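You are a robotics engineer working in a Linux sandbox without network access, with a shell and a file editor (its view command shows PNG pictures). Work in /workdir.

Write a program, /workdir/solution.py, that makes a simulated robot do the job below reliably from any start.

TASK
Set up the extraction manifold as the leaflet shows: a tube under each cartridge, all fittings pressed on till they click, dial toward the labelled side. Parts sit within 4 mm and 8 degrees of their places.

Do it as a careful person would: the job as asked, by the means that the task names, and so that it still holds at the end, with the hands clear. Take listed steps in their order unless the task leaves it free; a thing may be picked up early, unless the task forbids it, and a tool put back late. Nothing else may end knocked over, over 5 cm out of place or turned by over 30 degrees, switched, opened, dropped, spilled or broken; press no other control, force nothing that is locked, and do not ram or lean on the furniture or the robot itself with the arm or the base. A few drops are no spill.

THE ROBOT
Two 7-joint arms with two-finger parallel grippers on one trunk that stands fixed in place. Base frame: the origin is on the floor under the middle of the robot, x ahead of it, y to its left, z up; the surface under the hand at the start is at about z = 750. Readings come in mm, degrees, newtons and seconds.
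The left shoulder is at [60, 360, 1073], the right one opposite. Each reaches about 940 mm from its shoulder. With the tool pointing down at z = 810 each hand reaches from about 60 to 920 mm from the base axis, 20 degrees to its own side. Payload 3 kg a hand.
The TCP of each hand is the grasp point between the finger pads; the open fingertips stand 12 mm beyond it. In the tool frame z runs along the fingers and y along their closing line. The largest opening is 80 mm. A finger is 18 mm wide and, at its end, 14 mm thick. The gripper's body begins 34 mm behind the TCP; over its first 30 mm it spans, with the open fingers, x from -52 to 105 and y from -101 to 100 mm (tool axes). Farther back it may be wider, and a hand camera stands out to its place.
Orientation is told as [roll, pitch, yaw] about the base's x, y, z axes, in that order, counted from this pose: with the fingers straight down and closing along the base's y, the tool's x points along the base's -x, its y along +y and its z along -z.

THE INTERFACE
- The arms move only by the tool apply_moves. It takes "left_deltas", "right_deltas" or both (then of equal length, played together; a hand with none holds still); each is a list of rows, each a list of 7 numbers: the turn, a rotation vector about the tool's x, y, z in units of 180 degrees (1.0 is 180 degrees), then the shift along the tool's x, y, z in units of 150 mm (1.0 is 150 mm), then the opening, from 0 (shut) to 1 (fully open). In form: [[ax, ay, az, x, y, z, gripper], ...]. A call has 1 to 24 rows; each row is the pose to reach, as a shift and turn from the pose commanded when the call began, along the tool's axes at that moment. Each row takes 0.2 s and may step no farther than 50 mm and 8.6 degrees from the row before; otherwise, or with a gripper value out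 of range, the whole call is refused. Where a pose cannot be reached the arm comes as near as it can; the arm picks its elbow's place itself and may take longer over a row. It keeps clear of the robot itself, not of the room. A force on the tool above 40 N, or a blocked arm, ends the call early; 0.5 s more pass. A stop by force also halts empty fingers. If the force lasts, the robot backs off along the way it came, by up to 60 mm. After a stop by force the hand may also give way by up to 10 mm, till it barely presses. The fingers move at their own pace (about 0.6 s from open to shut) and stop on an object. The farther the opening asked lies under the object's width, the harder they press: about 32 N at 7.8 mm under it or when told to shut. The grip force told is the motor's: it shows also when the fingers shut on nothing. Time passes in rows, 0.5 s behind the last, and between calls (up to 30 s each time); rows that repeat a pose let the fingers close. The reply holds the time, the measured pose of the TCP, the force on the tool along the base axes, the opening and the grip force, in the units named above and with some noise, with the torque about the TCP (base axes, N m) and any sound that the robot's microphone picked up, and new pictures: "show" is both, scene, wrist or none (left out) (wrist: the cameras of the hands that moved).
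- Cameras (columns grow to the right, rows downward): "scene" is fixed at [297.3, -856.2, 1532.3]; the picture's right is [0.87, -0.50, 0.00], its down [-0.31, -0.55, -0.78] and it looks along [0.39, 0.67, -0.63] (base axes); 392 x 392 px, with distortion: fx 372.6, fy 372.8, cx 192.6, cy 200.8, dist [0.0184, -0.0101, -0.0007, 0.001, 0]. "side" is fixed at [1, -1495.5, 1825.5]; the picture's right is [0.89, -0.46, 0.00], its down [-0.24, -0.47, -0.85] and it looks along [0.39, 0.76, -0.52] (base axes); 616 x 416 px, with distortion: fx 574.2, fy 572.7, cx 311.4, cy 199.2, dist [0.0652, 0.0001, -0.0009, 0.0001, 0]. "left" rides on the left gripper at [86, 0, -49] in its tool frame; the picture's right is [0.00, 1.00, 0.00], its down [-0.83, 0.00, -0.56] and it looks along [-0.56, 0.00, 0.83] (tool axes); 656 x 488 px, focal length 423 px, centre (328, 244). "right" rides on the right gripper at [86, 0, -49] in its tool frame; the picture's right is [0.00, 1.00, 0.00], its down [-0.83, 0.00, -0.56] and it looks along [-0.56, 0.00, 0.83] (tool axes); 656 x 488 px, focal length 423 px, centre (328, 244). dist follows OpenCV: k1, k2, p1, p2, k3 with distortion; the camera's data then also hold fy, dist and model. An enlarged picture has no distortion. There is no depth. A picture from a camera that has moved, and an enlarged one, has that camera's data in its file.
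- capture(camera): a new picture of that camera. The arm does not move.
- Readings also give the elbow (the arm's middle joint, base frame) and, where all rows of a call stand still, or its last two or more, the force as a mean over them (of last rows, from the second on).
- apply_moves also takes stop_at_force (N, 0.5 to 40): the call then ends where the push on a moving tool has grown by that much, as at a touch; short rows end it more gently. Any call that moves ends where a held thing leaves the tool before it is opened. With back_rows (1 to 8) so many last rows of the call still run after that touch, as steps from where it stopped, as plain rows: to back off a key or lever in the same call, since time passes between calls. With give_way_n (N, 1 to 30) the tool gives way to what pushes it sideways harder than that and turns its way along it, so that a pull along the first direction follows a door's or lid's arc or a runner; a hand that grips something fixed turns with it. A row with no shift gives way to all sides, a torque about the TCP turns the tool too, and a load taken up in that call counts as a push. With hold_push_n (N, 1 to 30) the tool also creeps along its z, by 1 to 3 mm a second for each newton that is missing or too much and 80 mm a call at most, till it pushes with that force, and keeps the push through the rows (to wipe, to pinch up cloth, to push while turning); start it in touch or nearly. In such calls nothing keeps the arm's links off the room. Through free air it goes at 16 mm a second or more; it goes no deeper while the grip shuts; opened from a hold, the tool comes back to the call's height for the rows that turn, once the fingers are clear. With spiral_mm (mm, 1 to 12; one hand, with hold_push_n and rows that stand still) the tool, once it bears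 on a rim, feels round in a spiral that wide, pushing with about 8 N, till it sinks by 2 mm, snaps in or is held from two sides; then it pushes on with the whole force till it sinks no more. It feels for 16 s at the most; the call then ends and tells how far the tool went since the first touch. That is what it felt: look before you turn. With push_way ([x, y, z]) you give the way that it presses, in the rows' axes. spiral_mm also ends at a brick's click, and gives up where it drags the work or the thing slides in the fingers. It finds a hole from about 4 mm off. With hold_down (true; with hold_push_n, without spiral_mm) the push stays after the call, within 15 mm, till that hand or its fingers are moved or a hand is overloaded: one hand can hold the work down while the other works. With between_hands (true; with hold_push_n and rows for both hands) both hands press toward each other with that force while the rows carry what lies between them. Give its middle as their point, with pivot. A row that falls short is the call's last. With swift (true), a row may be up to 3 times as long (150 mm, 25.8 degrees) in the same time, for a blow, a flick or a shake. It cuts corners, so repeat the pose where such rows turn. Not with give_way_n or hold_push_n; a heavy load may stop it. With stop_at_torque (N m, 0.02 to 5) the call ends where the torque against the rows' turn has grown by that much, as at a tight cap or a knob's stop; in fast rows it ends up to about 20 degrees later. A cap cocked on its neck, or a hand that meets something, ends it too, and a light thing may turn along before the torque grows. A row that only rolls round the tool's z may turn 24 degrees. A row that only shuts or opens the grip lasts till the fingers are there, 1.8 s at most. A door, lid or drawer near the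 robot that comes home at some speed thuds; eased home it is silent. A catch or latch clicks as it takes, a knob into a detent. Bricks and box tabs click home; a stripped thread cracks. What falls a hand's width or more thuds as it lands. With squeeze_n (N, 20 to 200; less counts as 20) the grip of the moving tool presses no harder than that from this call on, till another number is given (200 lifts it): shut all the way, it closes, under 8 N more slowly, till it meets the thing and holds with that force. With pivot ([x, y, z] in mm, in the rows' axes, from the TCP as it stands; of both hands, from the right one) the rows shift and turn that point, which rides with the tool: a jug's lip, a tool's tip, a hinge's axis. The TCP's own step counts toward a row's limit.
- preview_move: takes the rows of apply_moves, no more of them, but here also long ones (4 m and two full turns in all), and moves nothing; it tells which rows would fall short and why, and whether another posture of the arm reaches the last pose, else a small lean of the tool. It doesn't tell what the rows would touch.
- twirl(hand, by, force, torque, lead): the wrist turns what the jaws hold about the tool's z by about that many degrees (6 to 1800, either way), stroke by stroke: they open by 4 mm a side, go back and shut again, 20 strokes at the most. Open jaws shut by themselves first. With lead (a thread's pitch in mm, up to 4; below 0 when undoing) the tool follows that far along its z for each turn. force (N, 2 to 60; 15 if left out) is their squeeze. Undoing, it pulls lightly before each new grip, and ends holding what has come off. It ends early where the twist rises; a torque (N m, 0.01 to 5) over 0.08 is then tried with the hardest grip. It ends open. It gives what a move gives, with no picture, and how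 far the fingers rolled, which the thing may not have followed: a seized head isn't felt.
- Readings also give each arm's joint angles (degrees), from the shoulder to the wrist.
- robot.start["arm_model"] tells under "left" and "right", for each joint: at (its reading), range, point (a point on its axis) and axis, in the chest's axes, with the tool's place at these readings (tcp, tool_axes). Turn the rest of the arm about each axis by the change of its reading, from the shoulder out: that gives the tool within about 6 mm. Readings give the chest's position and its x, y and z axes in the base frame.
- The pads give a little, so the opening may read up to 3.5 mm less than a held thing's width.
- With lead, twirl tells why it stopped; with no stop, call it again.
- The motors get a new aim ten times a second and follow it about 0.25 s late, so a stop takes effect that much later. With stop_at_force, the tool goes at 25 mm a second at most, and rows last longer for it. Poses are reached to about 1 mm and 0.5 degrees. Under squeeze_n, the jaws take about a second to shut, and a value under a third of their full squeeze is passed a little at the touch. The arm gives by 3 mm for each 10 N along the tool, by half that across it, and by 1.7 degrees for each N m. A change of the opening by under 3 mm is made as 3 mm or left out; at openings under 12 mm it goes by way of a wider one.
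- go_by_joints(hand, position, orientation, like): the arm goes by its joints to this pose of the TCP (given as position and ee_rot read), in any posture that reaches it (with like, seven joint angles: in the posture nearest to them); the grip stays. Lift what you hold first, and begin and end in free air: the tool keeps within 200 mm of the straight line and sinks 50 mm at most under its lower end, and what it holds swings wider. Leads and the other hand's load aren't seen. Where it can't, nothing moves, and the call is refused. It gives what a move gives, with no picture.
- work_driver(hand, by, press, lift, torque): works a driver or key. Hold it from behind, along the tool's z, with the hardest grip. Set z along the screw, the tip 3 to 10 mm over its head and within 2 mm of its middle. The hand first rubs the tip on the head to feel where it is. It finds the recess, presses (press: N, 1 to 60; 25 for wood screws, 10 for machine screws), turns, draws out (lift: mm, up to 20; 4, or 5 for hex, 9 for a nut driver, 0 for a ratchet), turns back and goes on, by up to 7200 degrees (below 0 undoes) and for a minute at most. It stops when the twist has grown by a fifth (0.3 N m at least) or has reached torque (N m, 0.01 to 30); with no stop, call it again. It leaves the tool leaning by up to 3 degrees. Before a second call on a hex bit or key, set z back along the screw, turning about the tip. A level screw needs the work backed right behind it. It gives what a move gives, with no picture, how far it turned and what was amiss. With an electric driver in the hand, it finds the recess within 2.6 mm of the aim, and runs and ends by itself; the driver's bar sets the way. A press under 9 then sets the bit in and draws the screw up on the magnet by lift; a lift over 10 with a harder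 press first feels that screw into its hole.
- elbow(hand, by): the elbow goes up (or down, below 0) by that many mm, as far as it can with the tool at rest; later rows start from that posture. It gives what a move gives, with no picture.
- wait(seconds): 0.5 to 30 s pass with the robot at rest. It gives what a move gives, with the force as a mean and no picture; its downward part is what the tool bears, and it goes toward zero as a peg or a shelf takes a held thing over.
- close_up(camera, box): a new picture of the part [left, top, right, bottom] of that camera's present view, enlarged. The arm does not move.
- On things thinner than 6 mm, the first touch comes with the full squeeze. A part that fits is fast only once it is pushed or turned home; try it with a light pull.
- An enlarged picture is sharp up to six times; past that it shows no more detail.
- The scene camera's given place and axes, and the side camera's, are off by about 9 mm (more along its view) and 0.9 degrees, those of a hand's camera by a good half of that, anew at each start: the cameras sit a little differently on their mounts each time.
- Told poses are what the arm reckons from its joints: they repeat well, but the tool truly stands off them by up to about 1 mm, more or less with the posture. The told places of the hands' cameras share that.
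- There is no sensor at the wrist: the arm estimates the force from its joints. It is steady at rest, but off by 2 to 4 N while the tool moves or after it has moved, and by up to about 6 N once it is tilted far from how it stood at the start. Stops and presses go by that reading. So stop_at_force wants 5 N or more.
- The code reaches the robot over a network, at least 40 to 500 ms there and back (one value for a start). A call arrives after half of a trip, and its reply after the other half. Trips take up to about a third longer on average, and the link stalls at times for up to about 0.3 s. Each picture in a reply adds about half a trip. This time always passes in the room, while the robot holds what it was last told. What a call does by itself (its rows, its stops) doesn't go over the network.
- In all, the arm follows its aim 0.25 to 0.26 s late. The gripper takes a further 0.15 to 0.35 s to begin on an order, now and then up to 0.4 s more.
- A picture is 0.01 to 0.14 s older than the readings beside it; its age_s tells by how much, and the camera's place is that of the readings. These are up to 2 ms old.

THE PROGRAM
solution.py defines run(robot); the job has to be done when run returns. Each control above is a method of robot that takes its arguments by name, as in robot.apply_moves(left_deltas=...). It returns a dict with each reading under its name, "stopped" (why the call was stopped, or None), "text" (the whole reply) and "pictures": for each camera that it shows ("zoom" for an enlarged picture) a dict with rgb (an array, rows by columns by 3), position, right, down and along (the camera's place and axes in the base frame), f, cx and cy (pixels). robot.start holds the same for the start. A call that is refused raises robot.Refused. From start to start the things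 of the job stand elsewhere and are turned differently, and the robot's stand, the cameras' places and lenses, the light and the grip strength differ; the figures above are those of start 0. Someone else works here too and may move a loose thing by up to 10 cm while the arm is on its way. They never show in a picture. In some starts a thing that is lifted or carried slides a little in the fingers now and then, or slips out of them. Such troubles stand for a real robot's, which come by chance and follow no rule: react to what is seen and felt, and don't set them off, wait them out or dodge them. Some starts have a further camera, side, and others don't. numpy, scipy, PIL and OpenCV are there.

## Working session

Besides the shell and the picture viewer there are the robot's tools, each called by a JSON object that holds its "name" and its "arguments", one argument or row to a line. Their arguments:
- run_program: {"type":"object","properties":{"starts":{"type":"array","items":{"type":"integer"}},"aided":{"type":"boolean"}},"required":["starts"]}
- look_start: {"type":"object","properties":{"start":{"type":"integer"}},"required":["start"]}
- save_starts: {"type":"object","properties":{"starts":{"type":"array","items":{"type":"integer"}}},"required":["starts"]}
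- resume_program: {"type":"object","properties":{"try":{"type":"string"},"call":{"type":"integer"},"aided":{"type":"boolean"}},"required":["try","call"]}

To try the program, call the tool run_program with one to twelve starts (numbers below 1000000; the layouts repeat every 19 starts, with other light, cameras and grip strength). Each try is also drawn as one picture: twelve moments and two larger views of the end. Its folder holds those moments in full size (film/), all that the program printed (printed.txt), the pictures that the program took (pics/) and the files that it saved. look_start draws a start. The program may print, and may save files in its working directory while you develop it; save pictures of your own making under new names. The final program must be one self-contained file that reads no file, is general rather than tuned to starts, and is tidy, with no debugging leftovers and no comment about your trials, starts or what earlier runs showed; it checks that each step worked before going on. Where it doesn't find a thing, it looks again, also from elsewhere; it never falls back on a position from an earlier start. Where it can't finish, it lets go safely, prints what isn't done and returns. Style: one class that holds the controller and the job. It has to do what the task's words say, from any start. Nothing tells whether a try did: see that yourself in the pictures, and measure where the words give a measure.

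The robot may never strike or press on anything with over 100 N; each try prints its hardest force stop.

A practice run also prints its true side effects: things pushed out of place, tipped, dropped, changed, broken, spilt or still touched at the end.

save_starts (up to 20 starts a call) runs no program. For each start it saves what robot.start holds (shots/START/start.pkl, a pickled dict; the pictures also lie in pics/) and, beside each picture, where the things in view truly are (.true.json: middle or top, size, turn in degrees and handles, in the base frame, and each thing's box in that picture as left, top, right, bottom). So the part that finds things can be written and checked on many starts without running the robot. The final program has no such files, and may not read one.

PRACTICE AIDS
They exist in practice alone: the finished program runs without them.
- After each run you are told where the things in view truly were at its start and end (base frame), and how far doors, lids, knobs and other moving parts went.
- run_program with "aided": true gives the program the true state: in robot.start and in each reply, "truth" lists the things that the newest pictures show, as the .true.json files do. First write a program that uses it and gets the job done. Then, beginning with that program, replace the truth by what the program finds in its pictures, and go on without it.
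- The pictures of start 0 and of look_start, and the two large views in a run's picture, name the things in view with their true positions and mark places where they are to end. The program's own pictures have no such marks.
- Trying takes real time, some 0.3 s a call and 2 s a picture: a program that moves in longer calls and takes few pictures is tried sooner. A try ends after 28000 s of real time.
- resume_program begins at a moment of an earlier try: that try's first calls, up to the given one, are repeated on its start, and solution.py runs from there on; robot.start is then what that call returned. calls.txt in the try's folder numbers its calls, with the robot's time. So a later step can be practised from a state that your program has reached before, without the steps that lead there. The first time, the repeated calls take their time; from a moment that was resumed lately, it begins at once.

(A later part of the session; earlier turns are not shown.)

```bash
cd /workdir; for r in runs/00[89]* runs/010*; do echo $r; cat $r/printed.txt; done
```

```text
runs/008_start0
begin 11:24:43
move real 2.5 sim 1.6 [0.3, -28.9, -5.5, 143.1, -2.9, 65.9, -3.5] [449.7, -399.4, 1099.4]
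move real 6.4 sim 4.6 [13.3, -15.5, 19.1, 130.4, 5.3, 64.7, 29.4] [450.0, -99.8, 1099.7]
swift real 3.3 sim 1.6 [35.5, -36.1, -36.1, 142.1, -21.5, 69.9, -77.6] [449.6, -400.4, 1099.4]
joints real 4.1 sim 2.5 [-6.4, -28.7, 0.5, 143.1, 0.2, 65.8, -6.0] [450.0, -399.9, 1099.5]
joints real 4.4 sim 3.0 [22.9, 8.0, -8.1, 122.5, 41.5, 49.4, -102.7] [600.4, -150.0, 1000.0]
joints real 4.3 sim 2.4 [-31.2, 11.0, 47.9, 123.7, 29.9, 44.4, -95.2] [600.3, -150.3, 1000.5]
capture real 1.5 sim 0.0 [-31.2, 11.0, 47.9, 123.7, 29.9, 44.4, -95.2] [600.3, -150.3, 1000.5]
zoom real 1.1 sim 0.0 [-31.2, 11.0, 47.9, 123.7, 29.9, 44.4, -95.2] [600.3, -150.3, 1000.5]
preview real 0.3 sim 0.0 [-31.2, 11.0, 47.9, 123.7, 29.9, 44.4, -95.2] [600.3, -150.3, 1000.5]
wait real 6.5 sim 6.1 [-31.2, 11.0, 47.8, 123.7, 30.0, 44.4, -95.3] [600.3, -150.2, 1000.5]
show real 2.7 sim 0.8 [-31.2, 11.0, 47.8, 123.7, 30.0, 44.4, -95.3] [600.3, -150.2, 1000.5]
dict_keys(['right']) end 11:25:20
runs/008_start1
begin 11:24:41
move real 1.9 sim 1.3 [-6.6, -28.9, 0.6, 143.3, 0.4, 65.5, -6.1] [450.0, -400.2, 1099.1]
move real 6.3 sim 4.7 [6.4, -16.4, 25.4, 130.4, 7.6, 64.8, 27.7] [449.5, -99.7, 1100.2]
swift real 3.1 sim 1.7 [32.8, -35.3, -34.1, 142.5, -19.6, 68.9, -79.6] [449.6, -399.5, 1099.3]
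joints real 4.0 sim 2.6 [-6.5, -28.8, 0.6, 143.0, 0.3, 65.9, -6.1] [449.6, -400.1, 1100.3]
joints real 4.4 sim 3.3 [23.3, 7.8, -8.5, 122.7, 41.5, 49.3, -102.7] [599.5, -149.9, 1000.2]
joints real 4.6 sim 2.6 [-31.4, 11.1, 48.0, 123.7, 29.9, 44.5, -95.1] [599.6, -149.9, 999.7]
capture real 2.4 sim 0.0 [-31.4, 11.1, 48.0, 123.7, 29.9, 44.5, -95.1] [599.6, -149.9, 999.7]
zoom real 1.4 sim 0.0 [-31.4, 11.1, 48.0, 123.7, 29.9, 44.5, -95.1] [599.6, -149.9, 999.7]
preview real 0.7 sim 0.0 [-31.4, 11.1, 48.0, 123.7, 29.9, 44.5, -95.1] [599.6, -149.9, 999.7]
wait real 6.8 sim 6.8 [-31.3, 11.1, 48.0, 123.7, 29.9, 44.5, -95.1] [599.6, -149.7, 999.7]
show real 3.0 sim 0.9 [-31.3, 11.1, 48.0, 123.7, 29.9, 44.5, -95.1] [599.6, -149.7, 999.7]
dict_keys(['right']) end 11:25:19
runs/008_start4
begin 11:24:41
move real 1.8 sim 1.2 [-6.6, -28.9, 0.6, 143.2, 0.3, 65.6, -6.2] [449.6, -400.3, 1100.1]
move real 6.7 sim 4.8 [6.4, -16.5, 25.4, 130.4, 7.6, 64.8, 27.5] [449.9, -100.3, 1100.2]
swift real 3.8 sim 1.8 [32.7, -35.3, -33.9, 142.5, -19.7, 69.0, -79.5] [449.3, -400.0, 1099.9]
joints real 3.7 sim 2.7 [-6.2, -28.7, 0.3, 143.0, 0.1, 65.8, -5.8] [449.9, -400.1, 1099.6]
joints real 5.3 sim 3.3 [22.9, 7.8, -8.0, 122.6, 41.2, 49.1, -102.4] [599.9, -149.5, 999.9]
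joints real 4.7 sim 2.6 [-32.0, 11.3, 48.7, 123.8, 29.5, 44.2, -94.8] [600.0, -150.0, 999.6]
capture real 2.6 sim 0.0 [-32.0, 11.3, 48.7, 123.8, 29.5, 44.2, -94.8] [600.0, -150.0, 999.6]
zoom real 1.5 sim 0.0 [-32.0, 11.3, 48.7, 123.8, 29.5, 44.2, -94.8] [600.0, -150.0, 999.6]
preview real 0.7 sim 0.0 [-32.0, 11.3, 48.7, 123.8, 29.5, 44.2, -94.8] [600.0, -150.0, 999.6]
wait real 6.6 sim 7.1 [-32.0, 11.3, 48.7, 123.8, 29.5, 44.2, -94.9] [600.0, -149.9, 999.6]
show real 3.2 sim 1.0 [-32.0, 11.3, 48.7, 123.8, 29.5, 44.2, -94.9] [600.0, -149.8, 999.6]
dict_keys(['right']) end 11:25:22
runs/010*cat: 'runs/010*/printed.txt': No such file or directory
```

```bash
cd /workdir && ls && ls dev runs && cat dev/base.py && cat dev/vis.py && cat dev/t2.py
```

```text
dev
ls_truth.py
m_side0.png
m_side1.png
mont.py
pics
runs
shots
solution.py
start0
t1.py
t2.py
t3.py
t4.py
truth_all.txt
v.png
v2.png
v3.png
dev:
base.py
e1.py
e2.py
vis.py

runs:
002_start0
003_start0
004_start4
005_start4
006_start4
007_start4
008_start0
008_start1
008_start4
import numpy as np, cv2, pickle
from scipy.spatial.transform import Rotation as Rot
from PIL import Image
R0 = np.diag([-1.0, 1.0, -1.0])
CAM_P = np.array([86.0, 0, -49]); 
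CAM_R = np.array([[0, 1, 0], [-0.8264, 0, -0.563], [-0.563, 0, 0.8264]]).T   # columns right, down, along in tool
def rpy(r, p, y):
    return Rot.from_euler('xyz', [r, p, y], degrees=True).as_matrix() @ R0
class Ctl:
    def __init__(s, robot):
        s.r = robot; s.last = robot.start; s.cmd = {}; s.grip = {}
        for h in ('left', 'right'):
            s.sync(h); s.grip[h] = min(1.0, s.last[h + '_opening'] / 80)
    def meas(s, h):
        return np.array(s.last[h + '_position'], float), rpy(*s.last[h + '_ee_rot'])
    def sync(s, h): s.cmd[h] = s.meas(h)
    def rows(s, h, poses, g):
        p0, Rc = s.cmd[h]
        return [[*(Rot.from_matrix(Rc.T @ R).as_rotvec() / np.pi), *(Rc.T @ (p - p0) / 150), g] for p, R in poses]
    def move(s, h, p=None, R=None, g=None, step=45, astep=8, hold=0, **kw):
        p0, Rc = s.cmd[h]
        p = p0 if p is None else np.array(p, float); R = Rc if R is None else R
        if g is not None: s.grip[h] = g
        rv = Rot.from_matrix(Rc.T @ R).as_rotvec()
        n = max(1, int(np.ceil(max(np.linalg.norm(p - p0) / step, np.degrees(np.linalg.norm(rv)) / astep))))
        poses = [(p0 + (p - p0) * k / n, Rc @ Rot.from_rotvec(rv * k / n).as_matrix()) for k in range(1, n + 1)]
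        poses += [poses[-1]] * hold
        while poses:
            ch, poses = poses[:24], poses[24:]
            rows = [[float(v) for v in r] for r in s.rows(h, ch, s.grip[h])]
            s.last = s.r.apply_moves(**{h + '_deltas': rows}, **kw)
            s.cmd[h] = ch[-1]
            if s.last['stopped']:
                print('STOP', s.last['stopped']); s.sync(h); break
        return s.last
    def lookat(s, h, cam, tgt, yaw=None):
        cam = np.array(cam, float); a = np.array(tgt, float) - cam; a /= np.linalg.norm(a)
        if yaw is None: yaw = np.degrees(np.arctan2(a[1], a[0]))
        r = np.array([-np.sin(np.radians(yaw)), np.cos(np.radians(yaw)), 0]); r -= a * (r @ a); r /= np.linalg.norm(r)
        C = np.column_stack([r, np.cross(a, r), a])
        R = C @ CAM_R.T
        u, _, vt = np.linalg.svd(R); R = u @ vt
        return s.move(h, cam - R @ CAM_P, R)
    def snap(s, h, name=None, box=None):
        rep = s.r.capture(camera=h) if box is None else s.r.close_up(camera=h, box=list(box))
        pic = rep['pictures'][h if box is None else 'zoom']
        if name:
            pickle.dump((pic, {k: v for k, v in rep.items() if k != 'pictures'}), open(name + '.pkl', 'wb'))
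            Image.fromarray(pic['rgb']).save(name + '.png')
        return pic
    def zoom(s, h, P, size, name):
        p, R = s.meas(h); q = (np.array(P, float) - (p + R @ CAM_P)) @ (R @ CAM_R)
        u = q[:2] / q[2] * 422.9 + [328, 244]; w = max(55, size / q[2] * 422.9 / 2)
        u = np.clip(u, [w, w * .744], [656 - w, 488 - w * .744])
        return s.snap(h, name, [float(v) for v in (u[0] - w, u[1] - w * .744, u[0] + w, u[1] + w * .744)])
import numpy as np, cv2, pickle, itertools
from scipy.spatial.transform import Rotation as Rot
from scipy.optimize import least_squares
from scipy import ndimage as ndi
from PIL import Image
R0 = np.diag([-1.0, 1.0, -1.0])
def rpy(r, p, y): return Rot.from_euler('xyz', [r, p, y], degrees=True).as_matrix() @ R0
class View:
    def __init__(s, pic, cal=np.zeros(6)):
        s.rgb = pic['rgb']; s.f = pic['f']; s.c = np.array([pic['cx'], pic['cy']], float)
        s.p0 = np.array(pic['position'], float)
        u, _, vt = np.linalg.svd(np.column_stack([pic['right'], pic['down'], pic['along']])); s.R0 = u @ vt
        s.set(cal)
    def set(s, cal):
        s.p = s.p0 + s.R0 @ cal[:3]; s.R = s.R0 @ Rot.from_rotvec(np.radians(cal[3:6])).as_matrix(); return s
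    def proj(s, P):
        q = (np.asarray(P, float) - s.p) @ s.R
        return q[..., :2] / q[..., 2:] * s.f + s.c - 0.5
    def ray(s, uv):
        q = (np.asarray(uv, float) + 0.5 - s.c) / s.f
        return np.concatenate([q, np.ones(q.shape[:-1] + (1,))], -1) @ s.R.T
    def at(s, uv, z):
        d = s.ray(uv); return s.p + d * ((z - s.p[2]) / d[..., 2:])
    def ortho(s, x0, y0, nx, ny, res, z):
        g = np.stack(np.meshgrid(x0 + res * np.arange(nx), y0 + res * np.arange(ny), [z], indexing='ij'), -1)[:, :, 0]
        uv = s.proj(g).astype(np.float32)
        ok = (((g - s.p) @ s.R[:, 2]) > 0) & (uv[..., 0] > 2) & (uv[..., 0] < 653) & (uv[..., 1] > 2) & (uv[..., 1] < 485)
        return cv2.remap(s.rgb, uv[..., 0], uv[..., 1], cv2.INTER_LINEAR), ok, uv
def load(f, cal=np.zeros(6)):
    pic, rep = pickle.load(open(f, 'rb')); v = View(pic, cal); v.rep = rep; return v
def calibrate(views, z=750., freez=False, verbose=True):
    cal = np.zeros(7); cal[6] = z
    for it, (search, res) in enumerate([(22, 1.0), (5, 0.7)]):
        for v in views: v.set(cal)
        mid = np.mean([v.at([328, 200], z) for v in views], 0)
        n = int(700 / res); x0, y0 = mid[0] - 350, mid[1] - 350
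        O = []
        for v in views:
            im, ok, uv = v.ortho(x0, y0, n, n, res, cal[6])
            ok &= ~((uv[..., 1] > 360) & (np.abs(uv[..., 0] - 328) > 140))
            g = cv2.cvtColor(im, cv2.COLOR_RGB2GRAY).astype(np.float32)
            g = np.log(g + 5); g = cv2.GaussianBlur(g, (0, 0), 0.9 / res) - cv2.GaussianBlur(g, (0, 0), 3.5 / res)
            O.append((np.clip(g, -0.08, 0.08), ok))
        h = int(14 / res); M = []
        for a, b in itertools.combinations(range(len(views)), 2):
            ok = cv2.erode((O[a][1] & O[b][1]).astype(np.uint8), np.ones((2 * h + 7,) * 2))
            m = []
            for i in range(h + search, n - h - search - 1, 2 * h):
                for j in range(h + search, n - h - search - 1, 2 * h):
                    if not ok[i, j]: continue
                    t = O[a][0][i - h:i + h + 1, j - h:j + h + 1]
                    if np.mean(np.abs(t) > 0.079) > 0.08: continue
                    c = cv2.matchTemplate(O[b][0][i - h - search:i + h + search + 1, j - h - search:j + h + search + 1], t, cv2.TM_CCOEFF_NORMED)
                    k, l = np.unravel_index(c.argmax(), c.shape)
                    if c[k, l] < 0.55 or min(k, l) == 0 or max(k, l) == 2 * search: continue
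                    dk = (c[k + 1, l] - c[k - 1, l]) / (2 * (2 * c[k, l] - c[k + 1, l] - c[k - 1, l]))
                    dl = (c[k, l + 1] - c[k, l - 1]) / (2 * (2 * c[k, l] - c[k, l + 1] - c[k, l - 1]))
                    m.append([*views[a].proj([x0 + i * res, y0 + j * res, cal[6]]), *views[b].proj([x0 + (i + k + dk - search) * res, y0 + (j + l + dl - search) * res, cal[6]])])
            if len(m) > 4: M.append((a, b, np.array(m)))
        def res_(c):
            for v in views: v.set(c)
            zz = c[6] if freez else z
            return np.concatenate([(views[a].at(m[:, :2], zz) - views[b].at(m[:, 2:], zz))[:, :2].ravel() for a, b, m in M] + [c[:6] / [5, 5, 5, .5, .5, .5] * .5, [(c[6] - z) * .05]])
        sol = least_squares(res_, cal, loss='soft_l1' if it == 0 else 'cauchy', f_scale=0.5); cal = sol.x
        r = res_(cal)
        if verbose:
            print('cal', cal.round(2), 'n', len(r) // 2, 'med', np.median(np.abs(r)).round(3))
            if it == 1:
                for a, b, m in M: print('   ', a, b, len(m), np.median((views[a].at(m[:, :2], cal[6]) - views[b].at(m[:, 2:], cal[6]))[:, :2], 0).round(2), end=';')
                print()
    return cal
def Rz(a): return Rot.from_euler('z', a, degrees=True).as_matrix()
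def circle(c, r, n=24, ax=(0, 0, 1), a0=0, a1=360):
    ax = np.array(ax, float); u = np.cross([0, 1, 0] if abs(ax[1]) < .9 else [0, 0, 1], ax); u /= np.linalg.norm(u); w = np.cross(ax, u)
    t = np.radians(a0 + (a1 - a0) * (np.arange(n) + .5) / n)[:, None]
    return np.hstack([np.array(c) + r * (np.cos(t) * u + np.sin(t) * w), -np.sin(t) * u + np.cos(t) * w])
def seg(a, b, n=12):
    a, b = np.array(a, float), np.array(b, float); t = ((np.arange(n) + .5) / n)[:, None]
    return np.hstack([a + (b - a) * t, np.tile((b - a) / np.linalg.norm(b - a), (n, 1))])
def rect(c, hx, hy, m=4, n=(12, 24)):
    c = np.array(c, float)
    return np.vstack([seg(c + [-hx + m, s * hy, 0], c + [hx - m, s * hy, 0], n[0]) for s in (-1, 1)] + [seg(c + [s * hx, -hy + m, 0], c + [s * hx, hy - m, 0], n[1]) for s in (-1, 1)])
def sil(a, b, r, eye, n=10):
    a, b = np.array(a, float), np.array(b, float); d = (b - a) / np.linalg.norm(b - a); e = eye - a; e = e - d * (e @ d); L = np.linalg.norm(e); e /= L; w = np.cross(d, e)
    return np.vstack([seg(a + o, b + o, n) for o in (r * (r / L * e + s * np.sqrt(1 - (r / L) ** 2) * w) for s in (-1, 1))])
def place(E, p, R): return np.hstack([E[:, :3] @ R.T + p, E[:, 3:6] @ R.T])
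def fit(model, x0, views, ranges=(8, 4, 2), free=None, blur=0.8):
    x = np.array(x0, float); free = np.arange(len(x)) if free is None else np.array(free)
    ims = [cv2.GaussianBlur(np.log(v.rgb.astype(np.float32) + 12), (0, 0), blur) for v in views]
    for rg in ranges:
        obs = []
        for v, im in zip(views, ims):
            E = model(x, v); uv = v.proj(E[:, :3]); t = v.proj(E[:, :3] + .1 * E[:, 3:6]) - uv; t /= np.linalg.norm(t, axis=1)[:, None]; n = t[:, ::-1] * [1, -1]
            mm = v.f / np.linalg.norm(E[:, :3].mean(0) - v.p)
            r = max(2., rg * mm / 2); d = np.arange(-r - .5, r + .6, .5)
            q = (uv[:, None] + d[None, :, None] * n[:, None]).astype(np.float32)
            pr = sum(cv2.remap(im, q[..., 0] + np.float32(k) * t[:, None, 0].astype(np.float32), q[..., 1] + np.float32(k) * t[:, None, 1].astype(np.float32), cv2.INTER_LINEAR, borderMode=cv2.BORDER_REPLICATE) for k in (-1.5, 0, 1.5)) / 3
            g = np.linalg.norm(pr[:, 2:] - pr[:, :-2], axis=2); dd = d[1:-1]
            k = np.clip(g.argmax(1), 1, g.shape[1] - 2); i = np.arange(len(k))
            a, b, c = g[i, k - 1], g[i, k], g[i, k + 1]
            ok = (b >= a) & (b >= c) & (b > .02) & (uv > 2).all(1) & (uv < [653, 485]).all(1)
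            off = dd[k] + .5 * np.clip((c - a) / (2 * (2 * b - a - c) + 1e-9), -.5, .5)
            obs.append((uv + off[:, None] * n, n, ok, mm))
        def res(y):
            z = x.copy(); z[free] = y
            return np.concatenate([(((v.proj(model(z, v)[:, :3]) - q) * n).sum(1) / mm)[ok] for v, (q, n, ok, mm) in zip(views, obs)] + [(y - x[free]) * .02])
        x[free] = least_squares(res, x[free], loss='cauchy', f_scale=max(.15, rg / 10)).x
    return x, np.median(np.abs(res(x[free])))
def overlay(model, x, views, out='v.png', cols=3, sc=1):
    T = []
    for v in views:
        im = cv2.resize(v.rgb, None, fx=sc, fy=sc, interpolation=cv2.INTER_CUBIC)
        for u in v.proj(model(x, v)[:, :3]):
            if np.abs(u).max() < 5000: cv2.circle(im, tuple(np.round(((u + .5) * sc - .5) * 8).astype(int)), 8, (255, 0, 255), -1, cv2.LINE_AA, 3)
        T.append(im[::-1, ::-1])
    while len(T) % cols: T.append(T[0] * 0)
    Image.fromarray(np.vstack([np.hstack(T[i:i + cols]) for i in range(0, len(T), cols)])).save(out)
def tri(obs):
    A = np.zeros((3, 3)); b = np.zeros(3)
    for v, u, w in obs:
        d = v.ray([655 - u % 656, 487 - w % 488]); d /= np.linalg.norm(d); M = np.eye(3) - np.outer(d, d); A += M; b += M @ v.p
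    return np.linalg.solve(A, b).round(1)cat: dev/t2.py: No such file or directory
```

View /workdir/start0/pics/000_scene.png

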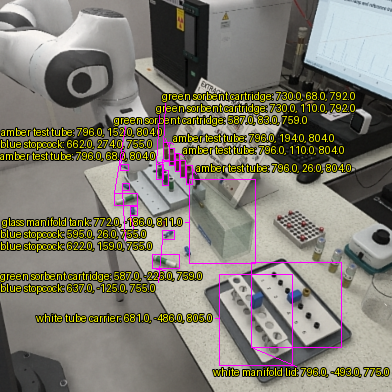

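```bash
cd /workdir && cat t2.py mont.py; cat truth_all.txt | head -60; ls runs/004_start4 runs/005_start4 runs/007_start4; python3 mont.py v.png 3 -0.8 runs/004_start4/l0[0-4].png runs/004_start4/r1[0-8].png
```

```text
import sys; sys.path.insert(0,'dev')
from vis import *
np.set_printoptions(suppress=True,precision=2,linewidth=160)
CL=np.array([-2.04,-1.59,3.72,.2,-.18,.09]); CR=np.array([-2.22,1.42,-4.73,-.25,-.18,-.44])
L={i:load('runs/004_start4/l%02d.pkl'%i,CL) for i in range(5)}; R={i:load('runs/004_start4/r%02d.pkl'%i,CR) for i in range(10,19)}
Z={n:load(f'runs/005_start4/{n}.pkl',CL) for n in 'a0 a1 a2 b0 b1 b2 c0 d0 d1 d2 e0'.split()}; Z.update({n:load(f'runs/005_start4/{n}.pkl',CR) for n in 'f0 g g0 g1 g2 h0'.split()})
if __name__=='__main__':
  print('port1',tri([(R[14],1518,155),(R[16],846,719),(R[17],1717,664)]))
  print('port6',tri([(R[14],1760,170),(R[16],1118,734),(R[17],1743,851),(Z['g1'],954,676)]))
  print('sock',tri([(R[14],1643,105),(R[16],985,674),(R[17],1787,737),(Z['g0'],503,709)]))
  print('lid corner',tri([(R[14],1795,247),(R[16],1168,824),(R[17],1638,911)]))
  print('car hole1',tri([(R[14],1481,337),(R[15],166,705),(R[16],765,935)]))
  print('car hole6',tri([(R[14],1773,355),(R[15],479,718),(R[17],1492,797)]))
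  print('car base',tri([(R[14],1773,402),(R[15],499,842),(R[17],1434,883)]))
  print('tank rim',tri([(R[11],128,247),(R[12],808,323)]),tri([(R[11],558,253),(R[12],1189,327)]))
  print('barb',tri([(R[11],155,282),(R[12],828,251)]))
  print('label',tri([(R[11],277,346),(R[10],1443,737)]),tri([(R[11],404,346),(R[10],1536,738)]))
  print('rack small',tri([(L[0],193,271),(L[1],801,353),(L[2],1423,381),(L[3],355,873)]),tri([(L[0],456,271),(L[1],1161,353),(L[2],1850,381),(L[3],345,612)]))
  print('rack mid',tri([(L[0],192,182),(L[1],791,233),(L[2],1459,260),(L[3],222,863)]))
  print('rack tube',tri([(L[0],297,103),(L[1],940,112),(L[2],1605,184),(L[3],125,714)]))
  print('rack front corner',tri([(L[0],164,304),(L[1],764,401),(L[2],1356,433),(L[3],409,914)]),tri([(L[0],483,304),(L[1],1197,400),(L[2],1914,432),(L[3],377,598)]))
  print('rack mid corner',tri([(L[0],163,222),(L[1],751,294),(L[2],1401,303),(L[3],291,906)]))
  print('rack back corner',tri([(L[0],166,140),(L[1],748,174),(L[2],1441,216),(L[3],146,902)]))
  print('cart top',tri([(L[0],294,155),(L[1],933,218),(L[2],1597,190),(L[3],228,673)]))
  print('tube top',tri([(L[0],293,47),(L[1],928,45),(L[2],1603,101),(L[3],78,641)]))
  print('dial',tri([(L[2],1802,143),(Z['d0'],295,202),(L[4],1248,850),(L[0],469,77)]))
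  print('leaflet corner',tri([(R[11],276,158),(R[12],926,63)]))
import sys
from PIL import Image
def mont(files,out='v.png',cols=3,scale=1.0,rot=False):
    ims=[Image.open(f).convert('RGB') for f in files]
    w,h=int(ims[0].width*scale),int(ims[0].height*scale)
    W=Image.new('RGB',(w*min(cols,len(ims)),h*((len(ims)+cols-1)//cols)))
    for i,im in enumerate(ims):
        if rot: im=im.rotate(180)
        W.paste(im.resize((w,h),Image.LANCZOS),((i%cols)*w,(i//cols)*h))
    W.save(out)
if __name__=='__main__':
    a=sys.argv[1:]
    mont(a[3:],a[0],int(a[1]),abs(float(a[2])),float(a[2])<0)
== 0 [508.2, 195.9, 1070.7] [504.2, -218.0, 1101.7] [-0.0, 0.0, 1072.9] [1.0, -0.0002, 0.0] ['scene', 'right', 'left', 'side']
    glass manifold tank [772.0, -186.0, 811.0] [232.0, 96.0, 122.0] -94.0 0 [750.0, 872.0] 
    white tube carrier [681.0, -486.0, 805.0] [194.0, 79.0, 102.0] -93.0 0 [754.0, 856.0] 
    white manifold lid [796.0, -493.0, 775.0] [216.0, 101.0, 42.0] -93.0 0 [754.0, 796.0] 
    amber test tube [796.0, 194.0, 804.0] [16.0, 16.0, 100.0] -90.0 0 [754.0, 854.0] 
    amber test tube [796.0, 152.0, 804.0] [16.0, 16.0, 100.0] -90.0 0 [754.0, 854.0] 
    amber test tube [796.0, 110.0, 804.0] [16.0, 16.0, 100.0] -90.0 0 [754.0, 854.0] 
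    amber test tube [796.0, 68.0, 804.0] [16.0, 16.0, 100.0] -90.0 0 [754.0, 854.0] 
    amber test tube [796.0, 26.0, 804.0] [16.0, 16.0, 100.0] -90.0 0 [754.0, 854.0] 
    blue stopcock [662.0, 274.0, 755.0] [12.0, 21.0, 37.0] 30.0 90 [747.0, 763.0] 
    green sorbent cartridge [587.0, -226.0, 759.0] [21.0, 21.0, 76.0] -54.0 87 [747.0, 771.0] 
    blue stopcock [595.0, 26.0, 755.0] [12.0, 21.0, 37.0] -19.0 90 [747.0, 763.0] 
    green sorbent cartridge [587.0, 83.0, 759.0] [21.0, 21.0, 76.0] -179.0 87 [747.0, 771.0] 
    blue stopcock [622.0, 159.0, 755.0] [12.0, 21.0, 37.0] 12.0 90 [747.0, 763.0] 
    green sorbent cartridge [730.0, 110.0, 792.0] [21.0, 21.0, 76.0] -90.0 0 [754.0, 831.0] 
    blue stopcock [637.0, -125.0, 755.0] [12.0, 21.0, 37.0] 107.0 90 [747.0, 763.0] 
    green sorbent cartridge [730.0, 68.0, 792.0] [21.0, 21.0, 76.0] -90.0 0 [754.0, 831.0] 
== 1 [597.0, 24.3, 1131.6] [526.2, -407.0, 1045.2] [-0.2, -0.1, 1073.1] [1.0, 0.0, 0.0] ['scene', 'right', 'left', 'side']
    glass manifold tank [770.0, -300.0, 811.0] [232.0, 96.0, 122.0] -90.0 0 [750.0, 872.0] 
    white tube carrier [680.0, -619.0, 805.0] [194.0, 79.0, 102.0] -84.0 0 [754.0, 856.0] 
    white manifold lid [794.0, -607.0, 775.0] [216.0, 101.0, 42.0] -84.0 0 [754.0, 796.0] 
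    amber test tube [796.0, 94.0, 804.0] [16.0, 16.0, 100.0] -90.0 0 [754.0, 854.0] 
    amber test tube [796.0, 52.0, 804.0] [16.0, 16.0, 100.0] -90.0 0 [754.0, 854.0] 
    amber test tube [796.0, 10.0, 804.0] [16.0, 16.0, 100.0] -90.0 0 [754.0, 854.0] 
    amber test tube [796.0, -32.0, 804.0] [16.0, 16.0, 100.0] -90.0 0 [754.0, 854.0] 
    amber test tube [796.0, -74.0, 804.0] [16.0, 16.0, 100.0] -90.0 0 [754.0, 854.0] 
    blue stopcock [776.0, -164.0, 755.0] [12.0, 21.0, 37.0] -29.0 90 [747.0, 763.0] 
    green sorbent cartridge [589.0, 161.0, 759.0] [21.0, 21.0, 76.0] -40.0 87 [747.0, 771.0] 
    blue stopcock [600.0, 80.0, 755.0] [12.0, 21.0, 37.0] 15.0 90 [747.0, 763.0] 
    green sorbent cartridge [587.0, -7.0, 759.0] [21.0, 21.0, 76.0] -35.0 87 [747.0, 771.0] 
    blue stopcock [667.0, -304.0, 755.0] [12.0, 21.0, 37.0] 167.0 90 [747.0, 763.0] 
    green sorbent cartridge [730.0, 10.0, 792.0] [21.0, 21.0, 76.0] -90.0 0 [754.0, 831.0] 
    blue stopcock [686.0, 143.0, 755.0] [12.0, 21.0, 37.0] -101.0 90 [747.0, 763.0] 
    green sorbent cartridge [730.0, -32.0, 792.0] [21.0, 21.0, 76.0] -90.0 0 [754.0, 831.0] 
== 2 [503.2, 141.1, 1037.3] [528.8, -359.2, 1083.2] [0.0, -0.1, 1072.9] [1.0, 0.0, 0.0] ['scene', 'right', 'left', 'side']
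    glass manifold tank [672.0, -225.0, 811.0] [232.0, 96.0, 122.0] -91.0 0 [750.0, 872.0] 
    white tube carrier [563.0, -502.0, 805.0] [194.0, 79.0, 102.0] -88.0 0 [754.0, 856.0] 
    white manifold lid [678.0, -498.0, 775.0] [216.0, 101.0, 42.0] -88.0 0 [754.0, 796.0] 
    amber test tube [696.0, 194.0, 804.0] [16.0, 16.0, 100.0] -90.0 0 [754.0, 854.0] 
    amber test tube [696.0, 152.0, 804.0] [16.0, 16.0, 100.0] -90.0 0 [754.0, 854.0] 
    amber test tube [696.0, 110.0, 804.0] [16.0, 16.0, 100.0] -90.0 0 [754.0, 854.0] 
    amber test tube [696.0, 68.0, 804.0] [16.0, 16.0, 100.0] -90.0 0 [754.0, 854.0] 
    amber test tube [696.0, 26.0, 804.0] [16.0, 16.0, 100.0] -90.0 0 [754.0, 854.0] 
    blue stopcock [669.0, 250.0, 755.0] [12.0, 21.0, 37.0] 59.0 90 [747.0, 763.0] 
    green sorbent cartridge [481.0, -72.0, 759.0] [21.0, 21.0, 76.0] 6.0 87 [747.0, 771.0] 
    blue stopcock [494.0, 3.0, 755.0] [12.0, 21.0, 37.0] -118.0 90 [747.0, 763.0] 
    green sorbent cartridge [480.0, -117.0, 759.0] [21.0, 21.0, 76.0] 173.0 87 [747.0, 771.0] 
    blue stopcock [521.0, -301.0, 755.0] [12.0, 21.0, 37.0] -108.0 90 [747.0, 763.0] 
    green sorbent cartridge [630.0, 110.0, 792.0] [21.0, 21.0, 76.0] -90.0 0 [754.0, 831.0] 
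    blue stopcock [459.0, 131.0, 755.0] [12.0, 21.0, 37.0] -175.0 90 [747.0, 763.0] 
    green sorbent cartridge [630.0, 68.0, 792.0] [21.0, 21.0, 76.0] -90.0 0 [754.0, 831.0] 
== 3 [491.5, 277.1, 1087.7] [531.2, -176.4, 1032.2] [-0.0, 0.1, 1073.0] [1.0, -0.0002, 0.0] ['scene', 'right', 'left', 'side']
    glass manifold tank [666.0, -155.0, 811.0] [232.0, 96.0, 122.0] -88.0 0 [750.0, 872.0] 
    white tube carrier [577.0, -438.0, 805.0] [194.0, 79.0, 102.0] -89.0 0 [754.0, 856.0] 
    white manifold lid [692.0, -437.0, 775.0] [216.0, 101.0, 42.0] -89.0 0 [754.0, 796.0] 
    amber test tube [696.0, 244.0, 804.0] [16.0, 16.0, 100.0] -90.0 0 [754.0, 854.0] 
    amber test tube [696.0, 202.0, 804.0] [16.0, 16.0, 100.0] -90.0 0 [754.0, 854.0] 
    amber test tube [696.0, 160.0, 804.0] [16.0, 16.0, 100.0] -90.0 0 [754.0, 854.0] 
    amber test tube [696.0, 118.0, 804.0] [16.0, 16.0, 100.0] -90.0 0 [754.0, 854.0] 
    amber test tube [696.0, 76.0, 804.0] [16.0, 16.0, 100.0] -90.0 0 [754.0, 854.0] 
runs/004_start4:
calls.txt
film
film.png
l00.pkl
l00.png
l01.pkl
l01.png
l02.pkl
l02.png
l03.pkl
l03.png
l04.pkl
l04.png
l05.pkl
l05.png
l06.pkl
l06.png
l07.pkl
l07.png
l08.pkl
l08.png
l09.pkl
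l09.png
pics
printed.txt
r10.pkl
r10.png
r11.pkl
r11.png
r12.pkl
r12.png
r13.pkl
r13.png
r14.pkl
r14.png
r15.pkl
r15.png
r16.pkl
r16.png
r17.pkl
r17.png
r18.pkl
r18.png
solution.py

runs/005_start4:
a0.pkl
a0.png
a1.pkl
a1.png
a2.pkl
a2.png
b0.pkl
b0.png
b1.pkl
b1.png
b2.pkl
b2.png
c.pkl
c.png
c0.pkl
c0.png
calls.txt
d0.pkl
d0.png
d1.pkl
d1.png
d2.pkl
d2.png
e0.pkl
e0.png
f0.pkl
f0.png
film
film.png
g.pkl
g.png
g0.pkl
g0.png
g1.pkl
g1.png
g2.pkl
g2.png
h0.pkl
h0.png
pics
printed.txt
solution.py

runs/007_start4:
calls.txt
film
film.png
log.json
pics
printed.txt
solution.py
t0.pkl
t0.png
t0z.pkl
t0z.png
t1y.pkl
t1y.png
t1z.pkl
t1z.png
t2r.pkl
t2r.png
t2z.pkl
t2z.png
t3r.pkl
t3r.png
```

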